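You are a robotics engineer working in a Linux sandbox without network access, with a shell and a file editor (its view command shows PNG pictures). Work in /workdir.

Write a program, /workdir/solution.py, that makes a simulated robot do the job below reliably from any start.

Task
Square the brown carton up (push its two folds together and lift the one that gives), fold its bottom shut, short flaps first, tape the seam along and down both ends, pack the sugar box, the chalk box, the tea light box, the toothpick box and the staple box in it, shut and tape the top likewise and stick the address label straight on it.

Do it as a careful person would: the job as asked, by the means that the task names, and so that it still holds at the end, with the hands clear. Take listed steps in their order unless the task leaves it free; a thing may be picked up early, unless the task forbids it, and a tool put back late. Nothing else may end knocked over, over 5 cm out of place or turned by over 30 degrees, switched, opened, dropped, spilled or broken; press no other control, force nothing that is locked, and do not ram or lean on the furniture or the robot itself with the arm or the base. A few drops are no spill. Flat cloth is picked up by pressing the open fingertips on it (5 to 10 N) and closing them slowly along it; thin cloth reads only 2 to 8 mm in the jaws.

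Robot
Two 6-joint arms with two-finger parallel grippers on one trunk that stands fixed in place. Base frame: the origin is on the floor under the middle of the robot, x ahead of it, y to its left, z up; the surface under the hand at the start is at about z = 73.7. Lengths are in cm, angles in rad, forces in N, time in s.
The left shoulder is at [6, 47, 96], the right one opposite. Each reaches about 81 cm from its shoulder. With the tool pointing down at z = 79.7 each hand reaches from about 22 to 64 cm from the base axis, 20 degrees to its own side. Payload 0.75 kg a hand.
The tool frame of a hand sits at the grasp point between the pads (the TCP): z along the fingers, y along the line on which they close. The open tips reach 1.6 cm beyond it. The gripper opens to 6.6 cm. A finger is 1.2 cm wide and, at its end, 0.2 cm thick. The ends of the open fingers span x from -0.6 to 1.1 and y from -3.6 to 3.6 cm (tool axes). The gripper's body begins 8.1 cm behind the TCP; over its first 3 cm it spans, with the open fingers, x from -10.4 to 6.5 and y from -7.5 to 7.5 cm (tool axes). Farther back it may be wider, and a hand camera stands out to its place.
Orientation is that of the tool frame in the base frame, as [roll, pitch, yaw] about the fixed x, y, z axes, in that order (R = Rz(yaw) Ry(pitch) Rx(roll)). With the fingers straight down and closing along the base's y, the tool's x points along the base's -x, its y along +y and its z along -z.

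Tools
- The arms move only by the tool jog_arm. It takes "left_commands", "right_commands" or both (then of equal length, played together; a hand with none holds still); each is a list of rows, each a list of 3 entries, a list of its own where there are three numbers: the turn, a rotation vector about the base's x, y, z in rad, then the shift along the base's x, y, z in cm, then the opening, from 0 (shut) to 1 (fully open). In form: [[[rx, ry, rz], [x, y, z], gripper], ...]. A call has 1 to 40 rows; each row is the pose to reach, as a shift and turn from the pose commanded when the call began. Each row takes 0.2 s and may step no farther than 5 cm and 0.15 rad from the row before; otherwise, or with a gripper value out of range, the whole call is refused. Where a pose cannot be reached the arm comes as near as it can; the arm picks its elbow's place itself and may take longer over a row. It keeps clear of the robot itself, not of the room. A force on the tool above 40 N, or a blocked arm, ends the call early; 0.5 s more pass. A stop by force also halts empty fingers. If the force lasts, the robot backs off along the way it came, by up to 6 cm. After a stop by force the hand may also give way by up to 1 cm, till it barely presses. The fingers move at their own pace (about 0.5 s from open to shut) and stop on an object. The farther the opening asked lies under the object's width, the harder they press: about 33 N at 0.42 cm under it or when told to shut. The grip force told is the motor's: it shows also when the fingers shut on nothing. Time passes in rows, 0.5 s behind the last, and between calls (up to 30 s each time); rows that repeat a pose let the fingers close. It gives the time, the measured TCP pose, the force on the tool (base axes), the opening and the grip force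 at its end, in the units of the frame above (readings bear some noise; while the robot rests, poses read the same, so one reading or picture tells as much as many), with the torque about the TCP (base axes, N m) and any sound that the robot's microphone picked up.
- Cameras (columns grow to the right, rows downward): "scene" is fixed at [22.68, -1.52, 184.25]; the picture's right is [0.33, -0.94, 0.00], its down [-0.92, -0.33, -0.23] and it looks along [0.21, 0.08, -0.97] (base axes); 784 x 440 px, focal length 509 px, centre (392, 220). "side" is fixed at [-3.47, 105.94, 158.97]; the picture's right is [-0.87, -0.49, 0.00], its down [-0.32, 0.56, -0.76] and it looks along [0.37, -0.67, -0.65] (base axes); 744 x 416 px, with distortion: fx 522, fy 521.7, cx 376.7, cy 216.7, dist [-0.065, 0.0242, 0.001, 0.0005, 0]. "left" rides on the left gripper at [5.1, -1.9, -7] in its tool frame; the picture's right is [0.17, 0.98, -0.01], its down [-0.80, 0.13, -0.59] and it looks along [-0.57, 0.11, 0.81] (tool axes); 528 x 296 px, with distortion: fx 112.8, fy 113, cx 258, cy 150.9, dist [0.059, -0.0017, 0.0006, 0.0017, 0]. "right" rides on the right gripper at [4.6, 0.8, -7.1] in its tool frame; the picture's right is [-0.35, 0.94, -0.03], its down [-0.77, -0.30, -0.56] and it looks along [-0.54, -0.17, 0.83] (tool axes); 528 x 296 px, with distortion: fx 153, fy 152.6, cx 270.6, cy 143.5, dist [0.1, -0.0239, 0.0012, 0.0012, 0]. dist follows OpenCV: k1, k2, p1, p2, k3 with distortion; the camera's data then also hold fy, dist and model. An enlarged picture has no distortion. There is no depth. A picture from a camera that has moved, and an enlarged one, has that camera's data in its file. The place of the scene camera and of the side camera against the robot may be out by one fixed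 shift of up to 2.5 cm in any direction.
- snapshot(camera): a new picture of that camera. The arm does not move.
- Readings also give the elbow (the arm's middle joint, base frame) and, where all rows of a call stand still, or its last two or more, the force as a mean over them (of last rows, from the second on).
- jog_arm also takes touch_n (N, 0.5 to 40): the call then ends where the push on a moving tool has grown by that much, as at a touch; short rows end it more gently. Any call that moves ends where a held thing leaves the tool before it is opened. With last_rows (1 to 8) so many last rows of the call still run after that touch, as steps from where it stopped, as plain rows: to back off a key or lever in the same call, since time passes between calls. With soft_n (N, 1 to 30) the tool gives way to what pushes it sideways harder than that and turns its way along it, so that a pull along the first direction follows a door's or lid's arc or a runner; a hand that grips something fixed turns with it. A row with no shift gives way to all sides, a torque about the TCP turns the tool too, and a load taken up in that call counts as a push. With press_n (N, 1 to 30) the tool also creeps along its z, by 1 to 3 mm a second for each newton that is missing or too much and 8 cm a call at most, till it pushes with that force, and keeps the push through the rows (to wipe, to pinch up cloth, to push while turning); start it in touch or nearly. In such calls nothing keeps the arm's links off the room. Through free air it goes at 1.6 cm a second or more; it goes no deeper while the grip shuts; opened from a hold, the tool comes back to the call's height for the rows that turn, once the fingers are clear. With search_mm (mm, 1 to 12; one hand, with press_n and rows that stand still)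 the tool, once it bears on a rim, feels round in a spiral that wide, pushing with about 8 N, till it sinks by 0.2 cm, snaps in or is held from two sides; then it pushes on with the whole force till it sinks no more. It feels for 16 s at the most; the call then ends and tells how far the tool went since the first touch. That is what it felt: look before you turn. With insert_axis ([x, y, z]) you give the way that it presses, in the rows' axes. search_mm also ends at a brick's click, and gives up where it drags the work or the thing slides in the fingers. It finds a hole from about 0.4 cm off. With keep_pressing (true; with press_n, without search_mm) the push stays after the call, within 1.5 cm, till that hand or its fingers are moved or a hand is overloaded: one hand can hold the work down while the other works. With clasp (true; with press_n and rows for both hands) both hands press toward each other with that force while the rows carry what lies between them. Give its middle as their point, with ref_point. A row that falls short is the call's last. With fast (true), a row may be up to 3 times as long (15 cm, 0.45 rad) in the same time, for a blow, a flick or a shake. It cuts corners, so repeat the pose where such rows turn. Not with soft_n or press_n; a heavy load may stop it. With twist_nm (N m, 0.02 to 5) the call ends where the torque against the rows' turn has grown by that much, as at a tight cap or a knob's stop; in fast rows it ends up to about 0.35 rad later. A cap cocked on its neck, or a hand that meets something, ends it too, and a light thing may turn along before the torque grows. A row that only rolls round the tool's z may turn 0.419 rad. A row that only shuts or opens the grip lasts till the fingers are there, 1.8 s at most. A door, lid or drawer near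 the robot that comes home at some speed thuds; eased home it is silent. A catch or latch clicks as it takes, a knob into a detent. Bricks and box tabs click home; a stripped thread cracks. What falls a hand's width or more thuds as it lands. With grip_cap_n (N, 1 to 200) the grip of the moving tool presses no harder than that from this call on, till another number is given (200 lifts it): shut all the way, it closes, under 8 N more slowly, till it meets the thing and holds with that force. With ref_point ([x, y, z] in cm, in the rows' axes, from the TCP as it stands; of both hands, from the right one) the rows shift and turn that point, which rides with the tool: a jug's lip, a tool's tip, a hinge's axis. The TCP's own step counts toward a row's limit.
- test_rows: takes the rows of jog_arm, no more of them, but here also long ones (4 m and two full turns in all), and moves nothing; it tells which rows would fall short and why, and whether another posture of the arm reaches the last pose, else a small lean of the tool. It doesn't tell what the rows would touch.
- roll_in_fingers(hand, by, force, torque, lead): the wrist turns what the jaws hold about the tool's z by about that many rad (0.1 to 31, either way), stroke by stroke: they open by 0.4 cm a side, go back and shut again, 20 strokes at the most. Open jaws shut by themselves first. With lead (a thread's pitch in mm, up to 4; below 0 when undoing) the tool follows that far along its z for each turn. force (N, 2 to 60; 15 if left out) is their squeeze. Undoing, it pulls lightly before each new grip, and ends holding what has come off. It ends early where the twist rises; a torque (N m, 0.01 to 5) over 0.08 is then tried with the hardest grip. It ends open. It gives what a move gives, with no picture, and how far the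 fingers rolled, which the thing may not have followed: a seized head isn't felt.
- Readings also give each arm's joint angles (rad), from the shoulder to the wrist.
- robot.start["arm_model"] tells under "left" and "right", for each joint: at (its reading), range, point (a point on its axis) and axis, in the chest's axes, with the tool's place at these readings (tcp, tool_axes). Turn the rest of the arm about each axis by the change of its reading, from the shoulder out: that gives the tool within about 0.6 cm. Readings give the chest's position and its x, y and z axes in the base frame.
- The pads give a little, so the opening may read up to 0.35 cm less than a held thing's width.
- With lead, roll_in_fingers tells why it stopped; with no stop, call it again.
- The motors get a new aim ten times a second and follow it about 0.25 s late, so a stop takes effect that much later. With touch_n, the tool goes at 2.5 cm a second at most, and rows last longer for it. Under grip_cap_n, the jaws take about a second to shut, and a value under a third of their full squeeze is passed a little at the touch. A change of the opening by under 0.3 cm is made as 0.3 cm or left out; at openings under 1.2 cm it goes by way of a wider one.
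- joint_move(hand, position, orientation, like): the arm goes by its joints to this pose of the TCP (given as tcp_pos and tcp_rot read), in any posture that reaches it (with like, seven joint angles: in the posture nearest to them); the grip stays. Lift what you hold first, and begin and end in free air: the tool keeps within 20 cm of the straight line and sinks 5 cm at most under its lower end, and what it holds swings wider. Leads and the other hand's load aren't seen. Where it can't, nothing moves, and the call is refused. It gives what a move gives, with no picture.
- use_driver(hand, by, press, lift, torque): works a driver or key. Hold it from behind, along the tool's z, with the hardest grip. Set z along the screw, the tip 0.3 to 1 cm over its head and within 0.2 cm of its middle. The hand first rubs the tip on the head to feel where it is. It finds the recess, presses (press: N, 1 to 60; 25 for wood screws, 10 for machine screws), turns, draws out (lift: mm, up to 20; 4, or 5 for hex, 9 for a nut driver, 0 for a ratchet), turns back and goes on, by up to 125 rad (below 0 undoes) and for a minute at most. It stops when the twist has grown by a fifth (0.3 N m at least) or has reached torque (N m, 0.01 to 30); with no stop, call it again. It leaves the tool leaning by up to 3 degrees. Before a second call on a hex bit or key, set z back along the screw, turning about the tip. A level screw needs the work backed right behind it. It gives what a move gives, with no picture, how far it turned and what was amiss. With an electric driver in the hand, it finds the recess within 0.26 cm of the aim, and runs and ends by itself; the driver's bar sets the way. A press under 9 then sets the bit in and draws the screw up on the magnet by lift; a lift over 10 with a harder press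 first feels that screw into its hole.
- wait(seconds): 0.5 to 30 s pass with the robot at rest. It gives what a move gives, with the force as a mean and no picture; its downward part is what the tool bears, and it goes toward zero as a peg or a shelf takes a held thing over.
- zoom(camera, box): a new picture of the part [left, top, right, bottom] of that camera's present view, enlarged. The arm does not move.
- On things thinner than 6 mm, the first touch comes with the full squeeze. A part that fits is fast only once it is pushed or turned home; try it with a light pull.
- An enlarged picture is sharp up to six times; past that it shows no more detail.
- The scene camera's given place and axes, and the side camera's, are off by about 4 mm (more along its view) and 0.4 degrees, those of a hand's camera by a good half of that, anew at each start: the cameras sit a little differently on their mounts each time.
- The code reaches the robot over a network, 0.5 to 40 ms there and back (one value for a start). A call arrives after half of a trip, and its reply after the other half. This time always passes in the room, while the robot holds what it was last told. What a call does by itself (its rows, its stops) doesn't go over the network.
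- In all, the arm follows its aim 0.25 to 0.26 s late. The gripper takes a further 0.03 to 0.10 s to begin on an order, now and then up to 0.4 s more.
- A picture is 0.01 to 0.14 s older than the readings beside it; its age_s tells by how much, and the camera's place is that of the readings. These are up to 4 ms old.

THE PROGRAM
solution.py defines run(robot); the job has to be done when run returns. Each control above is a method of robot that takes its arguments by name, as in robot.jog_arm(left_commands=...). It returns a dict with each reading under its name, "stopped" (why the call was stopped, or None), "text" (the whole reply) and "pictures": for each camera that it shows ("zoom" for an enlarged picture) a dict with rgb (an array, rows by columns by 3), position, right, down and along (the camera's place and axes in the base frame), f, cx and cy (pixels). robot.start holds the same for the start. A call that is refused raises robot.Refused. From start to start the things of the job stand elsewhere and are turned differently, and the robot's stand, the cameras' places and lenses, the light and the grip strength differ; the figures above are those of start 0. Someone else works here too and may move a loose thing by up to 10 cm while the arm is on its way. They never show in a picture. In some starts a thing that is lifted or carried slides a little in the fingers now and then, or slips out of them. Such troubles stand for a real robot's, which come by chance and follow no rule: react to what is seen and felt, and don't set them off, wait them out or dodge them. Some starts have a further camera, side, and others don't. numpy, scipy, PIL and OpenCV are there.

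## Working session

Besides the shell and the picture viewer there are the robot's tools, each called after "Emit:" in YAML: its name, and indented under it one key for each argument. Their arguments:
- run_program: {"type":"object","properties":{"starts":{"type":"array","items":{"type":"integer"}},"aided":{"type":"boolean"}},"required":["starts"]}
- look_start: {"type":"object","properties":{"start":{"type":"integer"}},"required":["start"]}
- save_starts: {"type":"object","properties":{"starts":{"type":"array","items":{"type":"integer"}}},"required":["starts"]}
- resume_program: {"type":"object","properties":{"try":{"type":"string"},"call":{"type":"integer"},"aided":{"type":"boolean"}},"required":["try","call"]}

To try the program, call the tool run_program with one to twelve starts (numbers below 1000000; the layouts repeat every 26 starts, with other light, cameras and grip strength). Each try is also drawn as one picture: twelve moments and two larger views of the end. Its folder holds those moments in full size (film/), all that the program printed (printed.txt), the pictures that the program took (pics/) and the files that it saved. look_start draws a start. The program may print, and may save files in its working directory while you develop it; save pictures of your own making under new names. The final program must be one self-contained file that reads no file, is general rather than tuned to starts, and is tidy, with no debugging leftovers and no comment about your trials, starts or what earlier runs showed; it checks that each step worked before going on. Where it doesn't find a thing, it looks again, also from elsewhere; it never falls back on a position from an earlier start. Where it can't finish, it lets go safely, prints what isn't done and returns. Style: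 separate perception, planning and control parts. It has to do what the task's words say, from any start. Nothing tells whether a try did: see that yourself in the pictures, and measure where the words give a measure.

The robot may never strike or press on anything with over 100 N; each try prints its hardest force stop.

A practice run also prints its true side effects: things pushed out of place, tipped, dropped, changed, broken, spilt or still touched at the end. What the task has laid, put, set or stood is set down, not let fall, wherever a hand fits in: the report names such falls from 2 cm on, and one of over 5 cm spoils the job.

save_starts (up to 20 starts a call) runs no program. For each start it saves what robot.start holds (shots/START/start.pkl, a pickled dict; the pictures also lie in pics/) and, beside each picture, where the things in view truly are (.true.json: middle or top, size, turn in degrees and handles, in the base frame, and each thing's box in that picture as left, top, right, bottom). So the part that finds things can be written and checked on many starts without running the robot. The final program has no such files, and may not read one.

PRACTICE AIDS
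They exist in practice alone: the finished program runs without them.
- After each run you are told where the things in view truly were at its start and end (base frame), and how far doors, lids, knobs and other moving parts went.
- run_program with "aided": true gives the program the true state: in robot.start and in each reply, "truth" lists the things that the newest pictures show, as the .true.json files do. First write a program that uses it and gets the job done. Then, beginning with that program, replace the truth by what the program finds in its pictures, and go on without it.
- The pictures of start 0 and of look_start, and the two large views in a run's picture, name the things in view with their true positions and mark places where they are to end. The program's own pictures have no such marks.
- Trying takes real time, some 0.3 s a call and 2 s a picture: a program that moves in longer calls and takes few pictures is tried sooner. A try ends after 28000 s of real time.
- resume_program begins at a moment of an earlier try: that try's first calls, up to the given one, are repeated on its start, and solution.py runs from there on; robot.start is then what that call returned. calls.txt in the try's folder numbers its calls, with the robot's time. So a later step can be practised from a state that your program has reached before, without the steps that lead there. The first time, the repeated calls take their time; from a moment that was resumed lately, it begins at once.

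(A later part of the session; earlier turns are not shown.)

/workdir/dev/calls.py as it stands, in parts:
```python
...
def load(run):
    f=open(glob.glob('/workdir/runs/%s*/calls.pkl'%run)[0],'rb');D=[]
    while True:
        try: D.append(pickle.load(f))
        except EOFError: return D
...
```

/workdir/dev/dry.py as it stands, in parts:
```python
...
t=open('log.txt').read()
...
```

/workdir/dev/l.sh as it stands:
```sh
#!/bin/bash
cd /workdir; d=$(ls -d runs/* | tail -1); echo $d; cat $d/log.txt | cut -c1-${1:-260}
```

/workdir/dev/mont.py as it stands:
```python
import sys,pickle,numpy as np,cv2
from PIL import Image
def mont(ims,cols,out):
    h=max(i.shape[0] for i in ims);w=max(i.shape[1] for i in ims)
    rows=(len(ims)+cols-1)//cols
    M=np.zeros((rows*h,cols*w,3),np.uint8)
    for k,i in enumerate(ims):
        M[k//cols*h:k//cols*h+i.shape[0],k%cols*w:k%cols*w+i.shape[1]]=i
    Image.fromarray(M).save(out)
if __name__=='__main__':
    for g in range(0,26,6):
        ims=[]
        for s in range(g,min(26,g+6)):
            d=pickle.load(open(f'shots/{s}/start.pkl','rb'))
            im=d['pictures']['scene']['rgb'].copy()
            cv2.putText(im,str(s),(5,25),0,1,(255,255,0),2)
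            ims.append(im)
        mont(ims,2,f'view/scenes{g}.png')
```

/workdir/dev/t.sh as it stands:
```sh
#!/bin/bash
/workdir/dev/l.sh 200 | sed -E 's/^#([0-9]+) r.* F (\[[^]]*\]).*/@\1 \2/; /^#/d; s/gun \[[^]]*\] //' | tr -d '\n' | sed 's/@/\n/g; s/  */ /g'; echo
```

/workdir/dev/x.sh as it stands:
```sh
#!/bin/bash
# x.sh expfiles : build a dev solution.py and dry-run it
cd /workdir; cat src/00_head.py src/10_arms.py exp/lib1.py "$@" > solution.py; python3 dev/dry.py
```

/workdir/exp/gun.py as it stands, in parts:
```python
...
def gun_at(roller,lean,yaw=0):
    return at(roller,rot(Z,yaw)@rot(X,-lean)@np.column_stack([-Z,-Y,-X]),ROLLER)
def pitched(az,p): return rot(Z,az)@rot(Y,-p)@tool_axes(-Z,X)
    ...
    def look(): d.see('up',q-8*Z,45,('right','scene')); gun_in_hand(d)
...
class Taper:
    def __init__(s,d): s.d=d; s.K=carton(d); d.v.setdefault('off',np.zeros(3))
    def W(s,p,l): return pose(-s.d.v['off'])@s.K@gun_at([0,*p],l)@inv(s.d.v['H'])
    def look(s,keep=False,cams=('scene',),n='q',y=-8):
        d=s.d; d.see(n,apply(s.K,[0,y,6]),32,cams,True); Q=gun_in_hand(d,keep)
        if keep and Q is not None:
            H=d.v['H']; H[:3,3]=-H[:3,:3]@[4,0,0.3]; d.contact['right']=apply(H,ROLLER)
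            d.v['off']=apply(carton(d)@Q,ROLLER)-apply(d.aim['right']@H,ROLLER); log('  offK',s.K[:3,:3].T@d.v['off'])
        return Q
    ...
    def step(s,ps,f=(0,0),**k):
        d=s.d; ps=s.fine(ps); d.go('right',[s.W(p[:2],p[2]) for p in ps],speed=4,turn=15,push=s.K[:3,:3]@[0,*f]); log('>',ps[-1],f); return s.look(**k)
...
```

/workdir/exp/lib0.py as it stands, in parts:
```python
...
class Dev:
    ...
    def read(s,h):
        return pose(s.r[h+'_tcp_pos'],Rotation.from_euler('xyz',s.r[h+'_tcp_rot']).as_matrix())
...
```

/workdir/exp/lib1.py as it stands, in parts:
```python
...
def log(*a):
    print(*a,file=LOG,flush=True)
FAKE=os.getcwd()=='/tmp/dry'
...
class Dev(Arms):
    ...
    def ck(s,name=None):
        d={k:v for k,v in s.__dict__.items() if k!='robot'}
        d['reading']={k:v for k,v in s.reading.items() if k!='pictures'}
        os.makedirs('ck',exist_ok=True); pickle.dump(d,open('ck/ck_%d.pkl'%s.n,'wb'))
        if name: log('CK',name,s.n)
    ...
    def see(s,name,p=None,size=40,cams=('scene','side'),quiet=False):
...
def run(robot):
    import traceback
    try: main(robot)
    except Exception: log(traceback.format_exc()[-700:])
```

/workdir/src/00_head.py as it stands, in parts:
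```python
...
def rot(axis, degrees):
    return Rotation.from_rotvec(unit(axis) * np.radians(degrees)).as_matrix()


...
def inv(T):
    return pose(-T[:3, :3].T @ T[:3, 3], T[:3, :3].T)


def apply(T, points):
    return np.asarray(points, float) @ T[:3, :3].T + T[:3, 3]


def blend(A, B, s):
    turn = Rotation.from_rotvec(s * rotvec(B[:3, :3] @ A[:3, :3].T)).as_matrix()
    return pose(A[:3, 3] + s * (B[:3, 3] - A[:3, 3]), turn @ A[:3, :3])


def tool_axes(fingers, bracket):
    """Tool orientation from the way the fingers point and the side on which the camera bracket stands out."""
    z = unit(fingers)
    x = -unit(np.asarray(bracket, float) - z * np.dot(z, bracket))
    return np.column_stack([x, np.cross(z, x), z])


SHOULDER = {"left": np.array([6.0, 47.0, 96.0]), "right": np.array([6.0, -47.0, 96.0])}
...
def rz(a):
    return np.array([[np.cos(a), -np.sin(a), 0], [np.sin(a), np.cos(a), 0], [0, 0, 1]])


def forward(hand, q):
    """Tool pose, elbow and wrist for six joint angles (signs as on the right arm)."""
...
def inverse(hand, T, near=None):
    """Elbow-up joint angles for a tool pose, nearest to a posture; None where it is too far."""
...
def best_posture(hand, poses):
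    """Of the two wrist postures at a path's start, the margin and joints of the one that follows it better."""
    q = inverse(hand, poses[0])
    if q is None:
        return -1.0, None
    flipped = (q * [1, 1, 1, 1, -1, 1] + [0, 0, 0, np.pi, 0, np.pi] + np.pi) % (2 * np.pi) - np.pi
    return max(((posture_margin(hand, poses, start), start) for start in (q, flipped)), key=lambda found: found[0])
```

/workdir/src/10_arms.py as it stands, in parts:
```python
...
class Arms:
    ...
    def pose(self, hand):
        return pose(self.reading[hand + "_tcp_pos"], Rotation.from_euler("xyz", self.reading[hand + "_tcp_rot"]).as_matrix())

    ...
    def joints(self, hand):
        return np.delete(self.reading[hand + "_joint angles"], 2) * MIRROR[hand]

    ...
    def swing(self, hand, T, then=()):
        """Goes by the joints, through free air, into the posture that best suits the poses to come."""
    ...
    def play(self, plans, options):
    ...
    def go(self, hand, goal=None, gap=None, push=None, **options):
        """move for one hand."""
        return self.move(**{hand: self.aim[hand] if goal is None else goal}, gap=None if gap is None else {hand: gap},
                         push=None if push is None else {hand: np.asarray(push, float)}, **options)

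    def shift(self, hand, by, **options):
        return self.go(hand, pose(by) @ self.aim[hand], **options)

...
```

```bash
cd /workdir && dev/l.sh 100 | grep '^#.* l ' | sed -E 's/ e .* F/ F/; s/ o .*//' | tail -4 | tr '\n' ' '; dev/t.sh | sed -E 's/[a-z]{2}=[-0-9.]+ //g'; python3 dev/v.py c=3 s=0.8 g=0.7 'v*_t_side'
```

```text
#139 l [47.9 -0.5 92.4] F [ 1 -1  2] #140 l [47.9 -0.5 91. ] F [-3  2  8] #141 l [47.9 -0.7 91. ] F [-1  2 11] #142 l [47.9 -0.7 91. ] F [ 1  0 16] runs/058_start8
131 [ 0 1 -8]> (-0.5, 8.0, 8.0) (0, 0) rel 101 twist 0 rollerK [-0.2 -0.7 7.8] lean 8 side 1 yaw -2
137 [-5 -3 -2] == slid ([41.0, -13.2, 85.8], -42.0, 90) 
143 [ 5 4 -6]> (-0.5, 7.4, 10.0) (0, 0) rel 100 twist 0 rollerK [-0.1 -0.4 7.2] lean 9 side -0 yaw 1 offK [-0.25 -1.04 -0.7 ]CK held 144
145 [-4 -3 0]> (-0.5, 6.4, 10.0) (0, -7) rel 100 twist 0 rollerK [-0. -0.4 6.4] lean 9 side 1 yaw -1
147 [-3 -4 0] ['heard: rip, rip, rip']> (10.3, 6.4, 10.0) (0, -7) rel 101 twist 0 rollerK [-0. 9.8 6.4] lean 10 side 2 yaw -3
149 [-1 -6 -1]
150 [ 0 -4 -2]> (13.6, 2.5, 84.0) (0, 0) rel 102 twist 0 rollerK [-0.1 13.1 2. ] lean 82 side 5 yaw 1CK side 151
152 [ 0 -3 -2] rel 102 twist 0 rollerK [-0.1 12.3 2. ] lean 82 side 5 yaw 2
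154 [-1 -3 -3] rel 103 twist 0 rollerK [ 0. 11.8 2. ] lean 82 side 5 yaw 3
156 [-2 -4 -2] rel 103 twist 0 rollerK [ 0. 11.8 2. ] lean 82 side 5 yaw 3
158 [-4 -4 -2] rel 102 twist 0 rollerK [ 0.1 11.8 2. ] lean 82 side 5 yaw 3
160 [-4 -1 -2] rel 102 twist -3 rollerK [ 0.4 11.8 1. ] lean 78 side 5 yaw 3
162 [-3 0 -2] rel 100 twist -8 rollerK [ 0.8 11.7 -0.8] lean 73 side 6 yaw 2
164 [-5 -1 -3] rel 100 twist -13 rollerK [ 1. 11.8 -2.4] lean 68 side 6 yaw 2
166 [-5 -3 -2] rel 99 twist -14 rollerK [ 1. 11.8 -2.8] lean 66 side 6 yaw 2
168 [-4 -1 -2] rel 99 twist -16 rollerK [ 1.3 11.8 -3.6] lean 63 side 6 yaw 2 rel 99 twist -16 rollerK [ 1.3 11.8 -3.6] lean 63 side 6 yaw 2CK stuck 170
171 [-5 -1 -1] ['heard: snap'] rel 99 twist -17 rollerK [ 1.2 11.8 -5.1] lean 63 side 6 yaw 2CK down 172
/workdir/runs/058_start8 3
```

View /workdir/view/a.png

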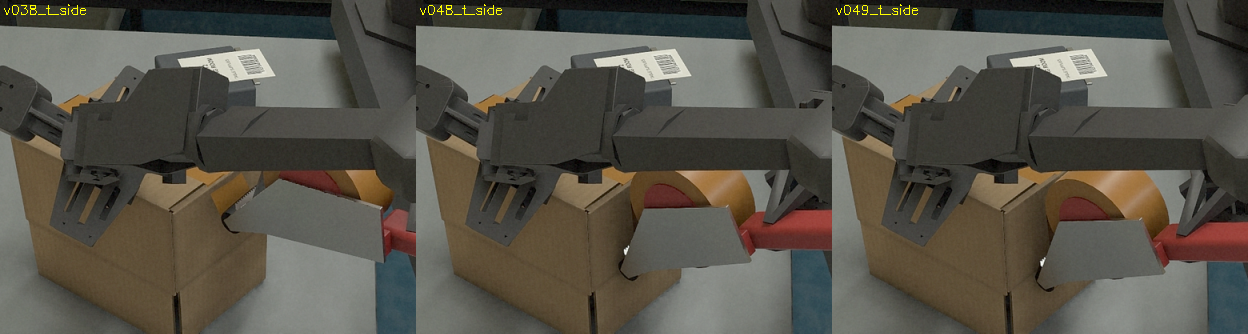

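```bash
cd /workdir && sed -i 's/return at(roller,rot(Z,yaw)@rot(X,-lean)/return at(roller,rot(Y,yaw)@rot(X,-lean)/; s/gun_at(\[0,\*p\],l)@inv/gun_at([0,*p],l,s.d.v.get("skew",0))@inv/' exp/gun.py && cat > exp/e29.py <<'E'
def main(robot):
    d=Dev(robot,('058',151)); t=Taper(d); V=dict(cams=('side',),n='t',y=8)
    if FAKE: t.K=pose([46.2,-7.7,85.8],rot(Z,48))
    d.v['skew']=7
    t.step([(13.6,5,98),(13.4,3.5,98)])
    for i in range(10):
        d.go('right',pose(SHOULDER['right'],rz(-0.9/65))@pose(-SHOULDER['right'])@d.aim['right']); t.look()
        if 'rip' in d.reading['text'] or FAKE: break
    t.look(**V); d.ck('stuck')
    d.shift('right',-1.5*Z,speed=3); t.look(**V); d.ck('down')
E
dev/x.sh exp/sq.py exp/turn.py exp/fold.py exp/gun.py exp/e29.py | tail -4
```

```text
DRY call 152 right 1.2 rail platform 8 / 9
DRY call 154 right 1.2 rail platform 0 / 1
DRY call 157 right -0.3 rail platform 2 / 3
DRY ok
```

Emit:
resume_program:
  try: "058_start8"
  call: 151
  aided: true

```text
start 8: the program ran to its end; ended at 259 s after 9 calls; force stops 0; side effects: branch carton back bottom is still touched; tape gun is still touched; picture: runs/059_start8/film.png
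truly, at the start (base frame, cm): brown carton middle [35.6, 12.9, 73.4], turned -95.0 degrees; sugar box middle [36.2, 35.0, 75.0], turned 71.0 degrees; brown carton inside top [31.1, 13.2, 81.0], turned -95.0 degrees; chalk box middle [64.1, 14.6, 74.3], turned -6.0 degrees; tea light box middle [54.4, 24.1, 74.9], turned -22.0 degrees; toothpick box middle [67.4, 27.3, 74.9], turned 80.0 degrees; staple box middle [48.9, 48.4, 74.5], turned 83.0 degrees; address label middle [35.0, -40.8, 80.7], turned -79.0 degrees; brown carton back bottom flap middle [25.5, -1.4, 74.3], turned to 0.0 degrees (shut 90.0, open 0.0); brown carton back wall middle [34.4, -2.1, 74.3], turned to 178.0 degrees (shut 90.0, open 0.0); brown carton front bottom flap middle [26.7, 13.6, 73.4], turned to 0.0 degrees (shut 90.0, open 0.0); brown carton back top flap middle [43.3, -2.8, 74.3], turned to 0.0 degrees (shut 90.0, open 0.0); brown carton left bottom flap middle [27.3, 16.5, 74.0], turned to 0.0 degrees (shut 90.0, open 0.0); brown carton left wall middle [35.8, 15.9, 74.0], turned to 2.0 degrees (shut 90.0, open 0.0); brown carton front top flap middle [44.4, 12.2, 73.4], turned to 0.0 degrees (shut 90.0, open 0.0); brown carton left top flap middle [44.3, 15.2, 74.0], turned to 0.0 degrees (shut 90.0, open 0.0)
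truly, at the end (base frame, cm): brown carton middle [41.0, -13.4, 85.8], turned -42.0 degrees; sugar box middle [36.2, 35.0, 75.0], turned 71.0 degrees; brown carton inside top [46.2, -7.7, 90.3], turned -42.0 degrees; chalk box middle [64.1, 14.6, 74.3], turned -6.0 degrees; tea light box middle [54.4, 24.1, 74.9], turned -22.0 degrees; toothpick box middle [67.4, 27.3, 74.9], turned 80.0 degrees; staple box middle [48.9, 48.4, 74.5], turned 83.0 degrees; address label middle [35.0, -40.8, 80.7], turned -79.0 degrees; brown carton back bottom flap middle [49.1, -5.1, 90.9], turned to 90.3 degrees (shut 90.0, open 0.0); brown carton back wall middle [51.7, -2.3, 85.8], turned to 91.5 degrees (shut 90.0, open 0.0); red tape gun middle [27.8, 11.2, 90.9], turned -43.0 degrees; brown carton left bottom flap middle [41.2, -3.2, 90.5], turned to 90.0 degrees (shut 90.0, open 0.0); brown carton left wall middle [38.5, -0.6, 85.8], turned to 88.5 degrees (shut 90.0, open 0.0); brown carton front bottom flap middle [43.6, -10.5, 90.9], turned to 90.2 degrees (shut 90.0, open 0.0); brown carton right bottom flap middle [51.5, -12.4, 90.5], turned to 90.0 degrees (shut 90.0, open 0.0); brown carton back top flap middle [51.6, -2.3, 77.0], turned to 0.4 degrees (shut 90.0, open 0.0)
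truly, parts that move: brown carton back bottom flap turns from 90 (shut) to 0 (open) degrees: 0 at the start, 0 to 90.3 on the way, 90.3 at the end; brown carton back wall turns from 90 (shut) to 0 (open) degrees: 178 at the start, 91.4 to 178 on the way, 91.5 at the end; brown carton front bottom flap turns from 90 (shut) to 0 (open) degrees: 0 at the start, 0 to 90.3 on the way, 90.2 at the end; brown carton back top flap turns from 90 (shut) to 0 (open) degrees: 0 at the start, 0 to 2.6 on the way, 0.4 at the end; brown carton left bottom flap turns from 90 (shut) to 0 (open) degrees: 0 at the start, 0 to 90 on the way, 90 at the end; brown carton left wall turns from 90 (shut) to 0 (open) degrees: 2 at the start, 2 to 88.6 on the way, 88.5 at the end; brown carton front top flap turns from 90 (shut) to 0 (open) degrees: 0 at the start, 0 to 0 on the way, 0 at the end; brown carton left top flap turns from 90 (shut) to 0 (open) degrees: 0 at the start, 0 to 0 on the way, -0 at the end
```

```bash
cd /workdir && dev/t.sh | sed -E 's/[a-z]{2}=[-0-9.]+ //g'; python3 dev/v.py c=3 s=0.8 g=0.7 'v*_t_side'
```

```text
runs/059_start8
152 [ 0 0 -2]> (13.4, 3.5, 98.0) (0, 0) rel 101 twist -3 rollerK [ 0.2 12.9 2.2] lean 94 side 12 yaw 1
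154 [ 1 2 -1] rel 100 twist -3 rollerK [ 0.2 12. 2. ] lean 93 side 13 yaw 2
156 [-1 -1 -2] ['heard: rip'] rel 100 twist -3 rollerK [ 0.3 11.8 1.9] lean 93 side 13 yaw 2 rel 100 twist -3 rollerK [ 0.3 11.8 1.9] lean 93 side 13 yaw 2CK stuck 158
159 [-3 -4 2] rel 100 twist -2 rollerK [ 0.4 11.8 1. ] lean 94 side 12 yaw 2CK down 160
/workdir/runs/059_start8 2
```

View /workdir/view/a.png

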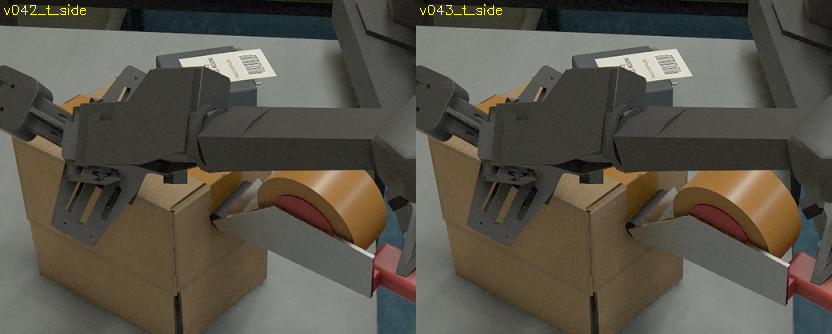

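```bash
cd /workdir && cat > exp/e29.py <<'E'
def main(robot):
    d=Dev(robot,('058',151)); t=Taper(d); V=dict(cams=('side',),n='t',y=8)
    if FAKE: t.K=pose([46.2,-7.7,85.8],rot(Z,48))
    d.v['skew']=7
    for l,z,v in ((98,4.6,0.4),(86,1.2,5),(78,4.4,5),(68,1.2,5),(90,4.6,0.4)):
        t.step([(14.5,d.v['at'][1],d.v['at'][2]),(14.5,5.5,l),(13.2,z,l)]); n=0.45 if v<1 else 1.0
        for i in range(10 if v<1 else 3):
            d.go('right',pose(SHOULDER['right'],rz(-n/65))@pose(-SHOULDER['right'])@d.aim['right'],speed=v*1.2)
            if 'rip' in d.reading['text'] or FAKE: break
        log('KEEP',l,v,'steps',i+1,d.reading['right_force'],d.reading['text'].partition('heard')[2][:20]); t.look()
    t.look(**V)
E
dev/x.sh exp/sq.py exp/turn.py exp/fold.py exp/gun.py exp/e29.py | tail -1
```

```text
DRY ok
```

Emit:
resume_program:
  try: "058_start8"
  call: 151
  aided: true

```text
start 8: the program ran to its end; ended at 297 s after 35 calls; force stops 0; side effects: branch carton back bottom is still touched; tape gun is still touched; picture: runs/060_start8/film.png
truly, at the start (base frame, cm): brown carton middle [35.6, 12.9, 73.4], turned -95.0 degrees; sugar box middle [36.2, 35.0, 75.0], turned 71.0 degrees; brown carton inside top [31.1, 13.2, 81.0], turned -95.0 degrees; chalk box middle [64.1, 14.6, 74.3], turned -6.0 degrees; tea light box middle [54.4, 24.1, 74.9], turned -22.0 degrees; toothpick box middle [67.4, 27.3, 74.9], turned 80.0 degrees; staple box middle [48.9, 48.4, 74.5], turned 83.0 degrees; address label middle [35.0, -40.8, 80.7], turned -79.0 degrees; brown carton back bottom flap middle [25.5, -1.4, 74.3], turned to 0.0 degrees (shut 90.0, open 0.0); brown carton back wall middle [34.4, -2.1, 74.3], turned to 178.0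 degrees (shut 90.0, open 0.0); brown carton front bottom flap middle [26.7, 13.6, 73.4], turned to 0.0 degrees (shut 90.0, open 0.0); brown carton back top flap middle [43.3, -2.8, 74.3], turned to 0.0 degrees (shut 90.0, open 0.0); brown carton left bottom flap middle [27.3, 16.5, 74.0], turned to 0.0 degrees (shut 90.0, open 0.0); brown carton left wall middle [35.8, 15.9, 74.0], turned to 2.0 degrees (shut 90.0, open 0.0); brown carton front top flap middle [44.4, 12.2, 73.4], turned to 0.0 degrees (shut 90.0, open 0.0); brown carton left top flap middle [44.3, 15.2, 74.0], turned to 0.0 degrees (shut 90.0, open 0.0)
truly, at the end (base frame, cm): brown carton middle [41.1, -13.4, 85.8], turned -42.0 degrees; sugar box middle [36.2, 35.0, 75.0], turned 71.0 degrees; brown carton inside top [46.3, -7.8, 90.3], turned -42.0 degrees; chalk box middle [64.1, 14.6, 74.3], turned -6.0 degrees; tea light box middle [54.4, 24.1, 74.9], turned -22.0 degrees; toothpick box middle [67.4, 27.3, 74.9], turned 80.0 degrees; staple box middle [48.9, 48.4, 74.5], turned 83.0 degrees; address label middle [35.0, -40.8, 80.7], turned -79.0 degrees; brown carton back bottom flap middle [49.1, -5.1, 90.9], turned to 90.3 degrees (shut 90.0, open 0.0); brown carton back wall middle [51.7, -2.3, 85.8], turned to 91.5 degrees (shut 90.0, open 0.0); red tape gun middle [28.4, 10.7, 94.9], turned -45.0 degrees; brown carton left bottom flap middle [41.3, -3.3, 90.5], turned to 90.0 degrees (shut 90.0, open 0.0); brown carton left wall middle [38.5, -0.7, 85.8], turned to 88.5 degrees (shut 90.0, open 0.0); brown carton front bottom flap middle [43.7, -10.6, 90.9], turned to 90.2 degrees (shut 90.0, open 0.0); brown carton right bottom flap middle [51.5, -12.4, 90.5], turned to 90.0 degrees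 (shut 90.0, open 0.0); brown carton back top flap middle [51.7, -2.3, 77.0], turned to 0.4 degrees (shut 90.0, open 0.0)
truly, parts that move: brown carton back bottom flap turns from 90 (shut) to 0 (open) degrees: 0 at the start, 0 to 90.3 on the way, 90.3 at the end; brown carton back wall turns from 90 (shut) to 0 (open) degrees: 178 at the start, 91.5 to 178 on the way, 91.5 at the end; brown carton front bottom flap turns from 90 (shut) to 0 (open) degrees: 0 at the start, 0 to 90.2 on the way, 90.2 at the end; brown carton back top flap turns from 90 (shut) to 0 (open) degrees: 0 at the start, 0 to 0.4 on the way, 0.4 at the end; brown carton left bottom flap turns from 90 (shut) to 0 (open) degrees: 0 at the start, 0 to 90 on the way, 90 at the end; brown carton left wall turns from 90 (shut) to 0 (open) degrees: 2 at the start, 2 to 88.5 on the way, 88.5 at the end; brown carton front top flap turns from 90 (shut) to 0 (open) degrees: 0 at the start, 0 to 0 on the way, 0 at the end; brown carton left top flap turns from 90 (shut) to 0 (open) degrees: 0 at the start, 0 to 0 on the way, 0 at the end
```

```bash
cd /workdir && dev/l.sh | grep -v '^#' | grep -v '^>' | sed -E 's/gun \[[^]]*\] //; s/  */ /g'
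```

```text
runs/060_start8
 rel 102 twist -0 rollerK [-0.4 12.3 4. ] lean 96 side 12 yaw 3
 ['heard: rip']
KEEP 98 0.4 steps 7 [-3.8, -0.9, -2.2] : rip
 rel 101 twist -0 rollerK [-0.2 11.8 3.9] lean 97 side 13 yaw 3
 rel 102 twist -0 rollerK [-0.4 12.9 0.5] lean 84 side 12 yaw 2
 ['heard: rip']
KEEP 86 5 steps 3 [-3.0, -1.1, -2.8] : rip
 rel 102 twist -1 rollerK [-0.2 11.8 0.3] lean 84 side 12 yaw 2
 rel 101 twist -1 rollerK [-0.1 13. 3.7] lean 76 side 12 yaw 0
KEEP 78 5 steps 3 [-2.0, 7.1, -6.7] 
 rel 101 twist -1 rollerK [ 0. 11.8 3.4] lean 75 side 12 yaw 1
 rel 101 twist -2 rollerK [-0.3 13.3 0.1] lean 65 side 12 yaw -1
KEEP 68 5 steps 3 [-1.0, 2.0, -2.8] 
 rel 101 twist -2 rollerK [ 0. 11.8 -0.3] lean 64 side 12 yaw 1
 rel 101 twist -2 rollerK [-0.2 12.8 3.3] lean 86 side 13 yaw 1
 ['heard: rip']
KEEP 90 0.4 steps 3 [-1.0, -3.3, -2.7] : rip
 rel 101 twist -2 rollerK [-0.1 11.8 3.2] lean 86 side 13 yaw 2
 rel 101 twist -2 rollerK [-0.1 11.8 3.2] lean 86 side 13 yaw 2
```

```bash
cd /workdir && cat > exp/e29.py <<'E'
def main(robot):
    d=Dev(robot,('058',151)); t=Taper(d)
    if FAKE: t.K=pose([46.2,-7.7,85.8],rot(Z,48))
    for l,z,sk in ((66,3.8,7),(76,2.8,7),(84,1.8,0),(84,0.8,7),(93,0.3,7)):
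        d.v['skew']=sk
        t.step([(15,5,l),(13.0,z,l)])
        for i in range(4):
            d.go('right',pose(SHOULDER['right'],rz(-0.8/65))@pose(-SHOULDER['right'])@d.aim['right'],speed=1)
            if 'rip' in d.reading['text'] or FAKE: break
        log('KEEP',l,'steps',i+1,d.reading['right_force'],d.reading['text'].partition('heard')[2][:20]); t.look()
        t.step([(17,z,l)]); d.see('t',apply(t.K,[0,11,2]),16,('side',),True)
E
dev/x.sh exp/sq.py exp/turn.py exp/fold.py exp/gun.py exp/e29.py | tail -3
```

```text
DRY call 182 right -0.3 rail platform 0 / 4
DRY call 184 right -0.3 rail platform 0 / 6
DRY ok
```

Emit:
resume_program:
  try: "058_start8"
  call: 151
  aided: true

```text
start 8: the program ran to its end; ended at 308 s after 50 calls; force stops 0; side effects: branch carton back bottom is still touched; tape gun is still touched; picture: runs/061_start8/film.png
truly, at the start (base frame, cm): brown carton middle [35.6, 12.9, 73.4], turned -95.0 degrees; sugar box middle [36.2, 35.0, 75.0], turned 71.0 degrees; brown carton inside top [31.1, 13.2, 81.0], turned -95.0 degrees; chalk box middle [64.1, 14.6, 74.3], turned -6.0 degrees; tea light box middle [54.4, 24.1, 74.9], turned -22.0 degrees; toothpick box middle [67.4, 27.3, 74.9], turned 80.0 degrees; staple box middle [48.9, 48.4, 74.5], turned 83.0 degrees; address label middle [35.0, -40.8, 80.7], turned -79.0 degrees; brown carton back bottom flap middle [25.5, -1.4, 74.3], turned to 0.0 degrees (shut 90.0, open 0.0); brown carton back wall middle [34.4, -2.1, 74.3], turned to 178.0 degrees (shut 90.0, open 0.0); brown carton front bottom flap middle [26.7, 13.6, 73.4], turned to 0.0 degrees (shut 90.0, open 0.0); brown carton back top flap middle [43.3, -2.8, 74.3],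 turned to 0.0 degrees (shut 90.0, open 0.0); brown carton left bottom flap middle [27.3, 16.5, 74.0], turned to 0.0 degrees (shut 90.0, open 0.0); brown carton left wall middle [35.8, 15.9, 74.0], turned to 2.0 degrees (shut 90.0, open 0.0); brown carton front top flap middle [44.4, 12.2, 73.4], turned to 0.0 degrees (shut 90.0, open 0.0); brown carton left top flap middle [44.3, 15.2, 74.0], turned to 0.0 degrees (shut 90.0, open 0.0)
truly, at the end (base frame, cm): brown carton middle [41.0, -13.4, 85.8], turned -42.0 degrees; sugar box middle [36.2, 35.0, 75.0], turned 71.0 degrees; brown carton inside top [46.2, -7.7, 90.3], turned -42.0 degrees; chalk box middle [64.1, 14.6, 74.3], turned -6.0 degrees; tea light box middle [54.4, 24.1, 74.9], turned -22.0 degrees; toothpick box middle [67.4, 27.3, 74.9], turned 80.0 degrees; staple box middle [48.9, 48.4, 74.5], turned 83.0 degrees; address label middle [35.0, -40.8, 80.7], turned -79.0 degrees; brown carton back bottom flap middle [49.1, -5.1, 90.9], turned to 90.3 degrees (shut 90.0, open 0.0); brown carton back wall middle [51.7, -2.3, 85.8], turned to 91.5 degrees (shut 90.0, open 0.0); brown carton left bottom flap middle [41.2, -3.3, 90.5], turned to 90.0 degrees (shut 90.0, open 0.0); red tape gun middle [26.1, 13.8, 90.1], turned -41.0 degrees; brown carton left wall middle [38.5, -0.6, 85.8], turned to 88.5 degrees (shut 90.0, open 0.0); brown carton front bottom flap middle [43.6, -10.6, 90.9], turned to 90.1 degrees (shut 90.0, open 0.0); brown carton right bottom flap middle [51.5, -12.4, 90.5], turned to 90.0 degrees (shut 90.0, open 0.0); brown carton back top flap middle [51.6, -2.3, 77.0], turned to 0.4 degrees (shut 90.0, open 0.0)
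truly, parts that move: brown carton back bottom flap turns from 90 (shut) to 0 (open) degrees: 0 at the start, 0 to 90.3 on the way, 90.3 at the end; brown carton back wall turns from 90 (shut) to 0 (open) degrees: 178 at the start, 91.5 to 178 on the way, 91.5 at the end; brown carton front bottom flap turns from 90 (shut) to 0 (open) degrees: 0 at the start, 0 to 90.2 on the way, 90.1 at the end; brown carton back top flap turns from 90 (shut) to 0 (open) degrees: 0 at the start, 0 to 0.4 on the way, 0.4 at the end; brown carton left bottom flap turns from 90 (shut) to 0 (open) degrees: 0 at the start, 0 to 90 on the way, 90 at the end; brown carton left wall turns from 90 (shut) to 0 (open) degrees: 2 at the start, 2 to 88.5 on the way, 88.5 at the end; brown carton front top flap turns from 90 (shut) to 0 (open) degrees: 0 at the start, 0 to 0 on the way, 0 at the end; brown carton left top flap turns from 90 (shut) to 0 (open) degrees: 0 at the start, 0 to 0 on the way, 0 at the end
```

```bash
cd /workdir && dev/l.sh | grep -A1 -E 'KEEP|snap|stopp' | grep -v '^--' | sed -E 's/gun \[[^]]*\] //; s/  */ /g'; python3 dev/v.py c=5 s=0.5 g=0.7 'v*_t_side'
```

```text
KEEP 66 steps 4 [0.0, 8.0, -8.2] 
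 rel 101 twist -4 rollerK [-0.2 11.8 1.8] lean 60 side 12 yaw 1
KEEP 76 steps 4 [-3.0, 0.4, -3.3] 
 rel 101 twist -4 rollerK [-0.3 11.8 0.2] lean 69 side 13 yaw 1
KEEP 84 steps 4 [-1.7, 0.1, -2.7] 
 rel 102 twist -4 rollerK [-0.1 11.8 -0.7] lean 77 side 6 yaw 2
KEEP 84 steps 4 [-2.5, -0.3, -1.9] 
 rel 96 twist -6 rollerK [ 1. 11.9 -2.7] lean 75 side 13 yaw -3
 ['heard: snap']
> (17.0, 0.8, 84.0) (0, 0)
KEEP 93 steps 4 [-6.7, 0.1, 7.7] 
 rel 96 twist -6 rollerK [ 1.1 13. -2.9] lean 82 side 13 yaw -4
/workdir/runs/061_start8 5
```

View /workdir/view/a.png

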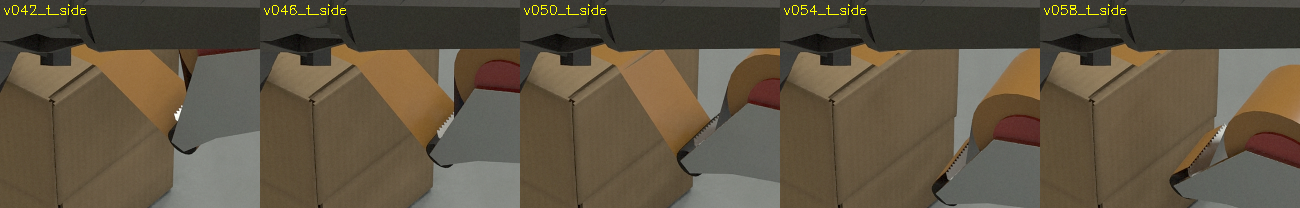

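```bash
cd /workdir && cat > /tmp/m.py <<'E'
exec(open('/workdir/src/00_head.py').read()+open('/workdir/src/10_arms.py').read())
cs=lambda th:np.cos(np.radians(th)); sn=lambda th:np.sin(np.radians(th))
exec(open('/workdir/exp/gun.py').read())
def Hh(rel,along=4.3): return inv(pose([along,0,0.2],tool_axes([cs(rel),0,-sn(rel)],-X)))
for rel in (45,60):
  for c in ((36,0.5),(36,-4),(40,-4)):
    o=[]
    for psi in (45,52,58):
      for z in (85.8,78.6):
        K=pose([*c,z],rot(Z,psi)); ps=[(-13,2,-48),(-13,7,-20),(-10,6.4,10),(0,6.4,10),(10,6.4,10),(13,7,40),(13,1,65)]
        P=[K@gun_at([0,y,zz],l)@inv(Hh(rel)) for y,zz,l in ps]; P=[blend(a,b,s) for a,b in zip(P,P[1:]) for s in (0,.33,.66,1)]
        m,q=best_posture('right',P); w=[apply(T,[0,0,-19.97])-SHOULDER['right'] for T in P]
        o.append('%5.2f(%2.0f %2.0f %2.0f)'%(m,np.linalg.norm(w[0]),np.linalg.norm(w[-1]),np.linalg.norm(w,axis=1).max()))
    print(rel,c,*o)
E
python3 /tmp/m.py
```

```text
45 (36, 0.5) -1.00(50 68 68) -1.00(49 68 68) -1.00(55 64 64) -1.00(54 63 63)  0.17(59 60 60)  0.09(58 59 59)
45 (36, -4) -1.00(50 64 64) -1.00(49 63 63)  0.19(54 59 59)  0.11(53 59 59)  0.32(58 55 58)  0.25(57 55 57)
45 (40, -4) -1.00(54 63 63) -1.00(53 63 63)  0.24(58 59 59)  0.15(57 58 58) -1.00(62 54 62) -1.00(61 54 61)
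60 (36, 0.5) -1.00(46 63 63) -1.00(45 63 63)  0.21(50 58 58)  0.06(50 58 58)  0.30(54 54 54)  0.07(54 54 54)
60 (36, -4)  0.20(45 59 59)  0.07(44 58 58)  0.26(50 54 54)  0.03(49 54 54)  0.26(54 50 54)  0.03(53 50 53)
60 (40, -4)  0.24(49 58 58)  0.05(48 58 58)  0.28(53 53 53)  0.05(53 53 53)  0.28(57 49 57)  0.05(57 49 57)
```

```bash
cd /workdir && cat > exp/e29.py <<'E'
def main(robot):
    d=Dev(robot,('058',146)); t=Taper(d)
    if FAKE: t.K=pose([46.2,-7.7,85.8],rot(Z,48))
    T=d.aim['right']; Q=pose([0,0,0.6],rot(Y,43))@pose([0,0,-0.6]); log((T@Q)[:3,2])
    d.go('right',T@Q,turn=12); d.v['H']=inv(Q)@d.v['H']; d.burden['right']=(3.5,apply(d.v['H'],[12,1,0])); t.look()
    t.step([(0,7.6,10)],keep=True); d.ck('rel')
    t.step([(0,6.4,10)],(0,-7)); t.step([(10.3,6.4,10)],(0,-7))
    t.step([(11,7.6,14),(14,7,55),(13.4,5,66)],keep=True); d.ck('side')
    t.step([(13,2.5,66)])
    for i in range(7):
        d.go('right',pose(SHOULDER['right'],rz(-1.1/65))@pose(-SHOULDER['right'])@d.aim['right'],speed=2); t.look()
        if 'rip' in d.reading['text'] or FAKE: break
    d.see('t',apply(t.K,[0,14,8]),40,('side',),True); d.see('t',None,0,('right',),True)
E
dev/x.sh exp/sq.py exp/turn.py exp/fold.py exp/gun.py exp/e29.py | tail -5; head -1 /tmp/dry/log.txt
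```

```text
DRY call 155 right margin -1.44 [ 1.6   0.74  0.99 -4.5  -1.24  3.58]
DRY call 155 arms 2.2 rail plate 0 / 36
DRY call 157 right margin -1.47 [ 1.59  0.75  1.08 -4.52 -1.21  3.66]
DRY call 159 right margin -1.47 [ 1.57  0.75  1.08 -4.52 -1.21  3.66]
DRY ok
[ 0.59  0.6  -0.55]
```

```bash
cd /workdir && python3 - <<'E'
s=open('/workdir/exp/e29.py').read().split('\n')
s[1]="    d=Dev(robot,('058',144)); t=Taper(d)"
s[3]="    d.shift('right',[-2,-18,4]); q=d.aim['right'][:3,3]; Q=pose([0,0,0],rot(Y,43))"
s[4]="    d.swing('right',pose(q,pitched(40,58))); d.go('right',pose(q-3*Z,pitched(40,28)),hold=2); d.go('right',pose(q,pitched(45,58))); d.v['H']=inv(Q)@d.v['H']; d.burden['right']=(3.5,apply(d.v['H'],[12,1,0])); t.look(keep=True)"
open('/workdir/exp/e29.py','w').write('\n'.join(s))
E
dev/x.sh exp/sq.py exp/turn.py exp/fold.py exp/gun.py exp/e29.py | tail -6
```

```text
DRY swing 146 right
DRY call 154 arms 2.2 rail plate 8 / 13
DRY call 156 arms 2.2 rail plate 0 / 36
DRY ok
```

Emit:
resume_program:
  try: "058_start8"
  call: 144
  aided: true

```text
start 8: the program ran to its end; ended at 241 s after 2 calls; force stops 0; side effects: branch carton back bottom is still touched; tape gun is still touched; picture: runs/062_start8/film.png
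truly, at the start (base frame, cm): brown carton middle [35.6, 12.9, 73.4], turned -95.0 degrees; sugar box middle [36.2, 35.0, 75.0], turned 71.0 degrees; brown carton inside top [31.1, 13.2, 81.0], turned -95.0 degrees; chalk box middle [64.1, 14.6, 74.3], turned -6.0 degrees; tea light box middle [54.4, 24.1, 74.9], turned -22.0 degrees; toothpick box middle [67.4, 27.3, 74.9], turned 80.0 degrees; staple box middle [48.9, 48.4, 74.5], turned 83.0 degrees; address label middle [35.0, -40.8, 80.7], turned -79.0 degrees; brown carton back bottom flap middle [25.5, -1.4, 74.3], turned to 0.0 degrees (shut 90.0, open 0.0); brown carton back wall middle [34.4, -2.1, 74.3], turned to 178.0 degrees (shut 90.0, open 0.0); brown carton front bottom flap middle [26.7, 13.6, 73.4], turned to 0.0 degrees (shut 90.0, open 0.0); brown carton back top flap middle [43.3, -2.8, 74.3], turned to 0.0 degrees (shut 90.0, open 0.0); brown carton left bottom flap middle [27.3, 16.5, 74.0], turned to 0.0 degrees (shut 90.0, open 0.0); brown carton left wall middle [35.8, 15.9, 74.0], turned to 2.0 degrees (shut 90.0, open 0.0); brown carton front top flap middle [44.4, 12.2, 73.4], turned to 0.0 degrees (shut 90.0, open 0.0); brown carton left top flap middle [44.3, 15.2, 74.0], turned to 0.0 degrees (shut 90.0, open 0.0)
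truly, at the end (base frame, cm): brown carton middle [41.0, -13.3, 85.8], turned -42.0 degrees; sugar box middle [36.2, 35.0, 75.0], turned 71.0 degrees; brown carton inside top [46.2, -7.7, 90.3], turned -42.0 degrees; chalk box middle [64.1, 14.6, 74.3], turned -6.0 degrees; tea light box middle [54.4, 24.1, 74.9], turned -22.0 degrees; toothpick box middle [67.4, 27.3, 74.9], turned 80.0 degrees; staple box middle [48.9, 48.4, 74.5], turned 83.0 degrees; address label middle [35.0, -40.8, 80.7], turned -79.0 degrees; brown carton back bottom flap middle [49.1, -5.1, 90.9], turned to 90.3 degrees (shut 90.0, open 0.0); brown carton back wall middle [51.6, -2.3, 85.8], turned to 91.4 degrees (shut 90.0, open 0.0); red tape gun middle [46.4, -27.6, 112.1], turned -34.0 degrees; brown carton left bottom flap middle [41.2, -3.2, 90.5], turned to 90.0 degrees (shut 90.0, open 0.0); brown carton left wall middle [38.4, -0.6, 85.8], turned to 88.6 degrees (shut 90.0, open 0.0); brown carton front bottom flap middle [43.6, -10.5, 90.9], turned to 90.3 degrees (shut 90.0, open 0.0); brown carton right bottom flap middle [51.4, -12.4, 90.5], turned to 90.0 degrees (shut 90.0, open 0.0); brown carton back top flap middle [51.6, -2.3, 77.0], turned to 0.4 degrees (shut 90.0, open 0.0)
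truly, parts that move: brown carton back bottom flap turns from 90 (shut) to 0 (open) degrees: 0 at the start, 0 to 90.3 on the way, 90.3 at the end; brown carton back wall turns from 90 (shut) to 0 (open) degrees: 178 at the start, 91.4 to 178 on the way, 91.4 at the end; brown carton front bottom flap turns from 90 (shut) to 0 (open) degrees: 0 at the start, 0 to 90.3 on the way, 90.3 at the end; brown carton back top flap turns from 90 (shut) to 0 (open) degrees: 0 at the start, 0 to 2.6 on the way, 0.4 at the end; brown carton left bottom flap turns from 90 (shut) to 0 (open) degrees: 0 at the start, 0 to 90 on the way, 90 at the end; brown carton left wall turns from 90 (shut) to 0 (open) degrees: 2 at the start, 2 to 88.6 on the way, 88.6 at the end; brown carton front top flap turns from 90 (shut) to 0 (open) degrees: 0 at the start, 0 to 0 on the way, 0 at the end; brown carton left top flap turns from 90 (shut) to 0 (open) degrees: 0 at the start, 0 to 0 on the way, -0 at the end
```

```bash
cd /workdir && dev/t.sh | sed -E 's/[a-z]{2}=[-0-9.]+ //g'; python3 dev/v.py c=3 s=0.8 g=0.7 'v*_t_*'
```

```text
runs/062_start8
/workdir/runs/062_start8 0
```

View /workdir/view/a.png

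```text
The path /workdir/view/a.png does not exist. Please provide a valid path.
```

```bash
cd /workdir; sed -i "s/d.swing('right',pose(q,pitched(40,58))); d.go('right',pose(q-3\*Z,pitched(40,28)),hold=2)/d.swing('right',pose(q-3*Z,pitched(40,30))); d.go('right',hold=2)/" exp/e29.py; sed -i 's/log(traceback.format_exc()\[-700:\])/log("File \\"",[(f.name,f.lineno) for f in traceback.extract_tb(__import__("sys").exc_info()[2])][1:6],traceback.format_exc().strip().split("\\n")[-1])/' exp/lib1.py; dev/x.sh exp/sq.py exp/turn.py exp/fold.py exp/gun.py exp/e29.py | tail -4
```

```text
DRY swing 146 right
DRY call 154 arms 2.2 rail plate 8 / 13
DRY call 156 arms 2.2 rail plate 0 / 36
DRY ok
```

Emit:
resume_program:
  try: "058_start8"
  call: 144
  aided: true

```text
start 8: the program ran to its end; ended at 241 s after 2 calls; force stops 0; side effects: branch carton back bottom is still touched; tape gun is still touched; picture: runs/063_start8/film.png
truly, at the start (base frame, cm): brown carton middle [35.6, 12.9, 73.4], turned -95.0 degrees; sugar box middle [36.2, 35.0, 75.0], turned 71.0 degrees; brown carton inside top [31.1, 13.2, 81.0], turned -95.0 degrees; chalk box middle [64.1, 14.6, 74.3], turned -6.0 degrees; tea light box middle [54.4, 24.1, 74.9], turned -22.0 degrees; toothpick box middle [67.4, 27.3, 74.9], turned 80.0 degrees; staple box middle [48.9, 48.4, 74.5], turned 83.0 degrees; address label middle [35.0, -40.8, 80.7], turned -79.0 degrees; brown carton back bottom flap middle [25.5, -1.4, 74.3], turned to 0.0 degrees (shut 90.0, open 0.0); brown carton back wall middle [34.4, -2.1, 74.3], turned to 178.0 degrees (shut 90.0, open 0.0); brown carton front bottom flap middle [26.7, 13.6, 73.4], turned to 0.0 degrees (shut 90.0,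 open 0.0); brown carton back top flap middle [43.3, -2.8, 74.3], turned to 0.0 degrees (shut 90.0, open 0.0); brown carton left bottom flap middle [27.3, 16.5, 74.0], turned to 0.0 degrees (shut 90.0, open 0.0); brown carton left wall middle [35.8, 15.9, 74.0], turned to 2.0 degrees (shut 90.0, open 0.0); brown carton front top flap middle [44.4, 12.2, 73.4], turned to 0.0 degrees (shut 90.0, open 0.0); brown carton left top flap middle [44.3, 15.2, 74.0], turned to 0.0 degrees (shut 90.0, open 0.0)
truly, at the end (base frame, cm): brown carton middle [41.0, -13.3, 85.8], turned -42.0 degrees; sugar box middle [36.2, 35.0, 75.0], turned 71.0 degrees; brown carton inside top [46.2, -7.7, 90.3], turned -42.0 degrees; chalk box middle [64.1, 14.6, 74.3], turned -6.0 degrees; tea light box middle [54.4, 24.1, 74.9], turned -22.0 degrees; toothpick box middle [67.4, 27.3, 74.9], turned 80.0 degrees; staple box middle [48.9, 48.4, 74.5], turned 83.0 degrees; address label middle [35.0, -40.8, 80.7], turned -79.0 degrees; brown carton back bottom flap middle [49.1, -5.1, 90.9], turned to 90.3 degrees (shut 90.0, open 0.0); brown carton back wall middle [51.6, -2.3, 85.8], turned to 91.4 degrees (shut 90.0, open 0.0); red tape gun middle [46.4, -27.6, 112.1], turned -34.0 degrees; brown carton left bottom flap middle [41.2, -3.2, 90.5], turned to 90.0 degrees (shut 90.0, open 0.0); brown carton left wall middle [38.4, -0.6, 85.8], turned to 88.6 degrees (shut 90.0, open 0.0); brown carton front bottom flap middle [43.6, -10.5, 90.9], turned to 90.3 degrees (shut 90.0, open 0.0); brown carton right bottom flap middle [51.4, -12.4, 90.5], turned to 90.0 degrees (shut 90.0, open 0.0); brown carton back top flap middle [51.6, -2.3, 77.0], turned to 0.4 degrees (shut 90.0, open 0.0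)
truly, parts that move: brown carton back bottom flap turns from 90 (shut) to 0 (open) degrees: 0 at the start, 0 to 90.3 on the way, 90.3 at the end; brown carton back wall turns from 90 (shut) to 0 (open) degrees: 178 at the start, 91.4 to 178 on the way, 91.4 at the end; brown carton front bottom flap turns from 90 (shut) to 0 (open) degrees: 0 at the start, 0 to 90.3 on the way, 90.3 at the end; brown carton back top flap turns from 90 (shut) to 0 (open) degrees: 0 at the start, 0 to 0.4 on the way, 0.4 at the end; brown carton left bottom flap turns from 90 (shut) to 0 (open) degrees: 0 at the start, 0 to 90 on the way, 90 at the end; brown carton left wall turns from 90 (shut) to 0 (open) degrees: 2 at the start, 2 to 88.6 on the way, 88.6 at the end; brown carton front top flap turns from 90 (shut) to 0 (open) degrees: 0 at the start, 0 to 0 on the way, 0 at the end; brown carton left top flap turns from 90 (shut) to 0 (open) degrees: 0 at the start, 0 to 0 on the way, 0 at the end
```

```bash
cd /workdir && dev/t.sh | sed -E 's/[a-z]{2}=[-0-9.]+ //g'; python3 dev/v.py c=3 s=0.8 g=0.7 'v*_t_*'
```

```text
runs/063_start8
145 [ 5 2 -6] ['heard: snap']File " [('main', 528), ('swing', 189), ('call', 306), ('raw', 304), ('call', 68)] Refused: it found no way there; nothing moved
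/workdir/runs/063_start8 0
```

View /workdir/view/a.png

```text
The path /workdir/view/a.png does not exist. Please provide a valid path.
```

```bash
cd /workdir && cat > /tmp/m.py <<'E'
import pickle
exec(open('/workdir/src/00_head.py').read()+open('/workdir/src/10_arms.py').read())
cs=lambda th:np.cos(np.radians(th)); sn=lambda th:np.sin(np.radians(th))
exec(open('/workdir/exp/gun.py').read())
np.set_printoptions(precision=2,suppress=True)
c=pickle.load(open('/workdir/runs/063_start8/ck/ck_145.pkl','rb')); q=np.delete(c['reading']['right_joint angles'],2); p=c['aim']['right'][:3,3]
m,q1=best_posture('right',[pose(p-3*Z,pitched(40,30))]); print(q,q1,m)
for s in np.linspace(0,1,5): print(forward('right',q+s*(q1-q))[0][:3,3])
E
python3 /tmp/m.py; tail -2 runs/063_start8/calls.txt | cut -c1-300
```

```text
[ 0.23 -0.23  2.24 -0.92 -0.91  0.66] [ 0.47 -0.07  1.46  0.12  1.24 -0.23] 0.9540452710454987
[ 43.42 -25.41 116.86]
[ 51.21 -28.89 118.15]
[ 53.69 -30.94 116.97]
[ 50.84 -29.41 114.84]
[ 43.27 -25.44 114.56]
144 239.0 s zoom
145 241.1 s jog_arm
```

```bash
cd /workdir && cat >> exp/gun.py <<'E'
def by_joints(d,h,T):
    q0=inverse(h,d.aim[h],d.joints(h)); q1=best_posture(h,[T])[1]
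    n=int(np.abs(q1-q0).sum()/0.1)+2; qs=[q for q in np.linspace(q0,q1,n)[1:] if abs(q[4])>0.025]
    d.play({h:([forward(h,q)[0] for q in qs],[0*Z]*len(qs))},{}); log('joints',d.joints(h),q1)
E
sed -i "s/d.swing('right',pose(q-3/by_joints(d,'right',pose(q-3/" exp/e29.py; dev/x.sh exp/sq.py exp/turn.py exp/fold.py exp/gun.py exp/e29.py | tail -4
```

```text
DRY call 146 right margin -0.04 [ 0.33 -0.18  1.9  -0.51 -0.06  0.3 ]
DRY call 155 arms 2.2 rail plate 8 / 13
DRY call 157 arms 2.2 rail plate 0 / 36
DRY ok
```

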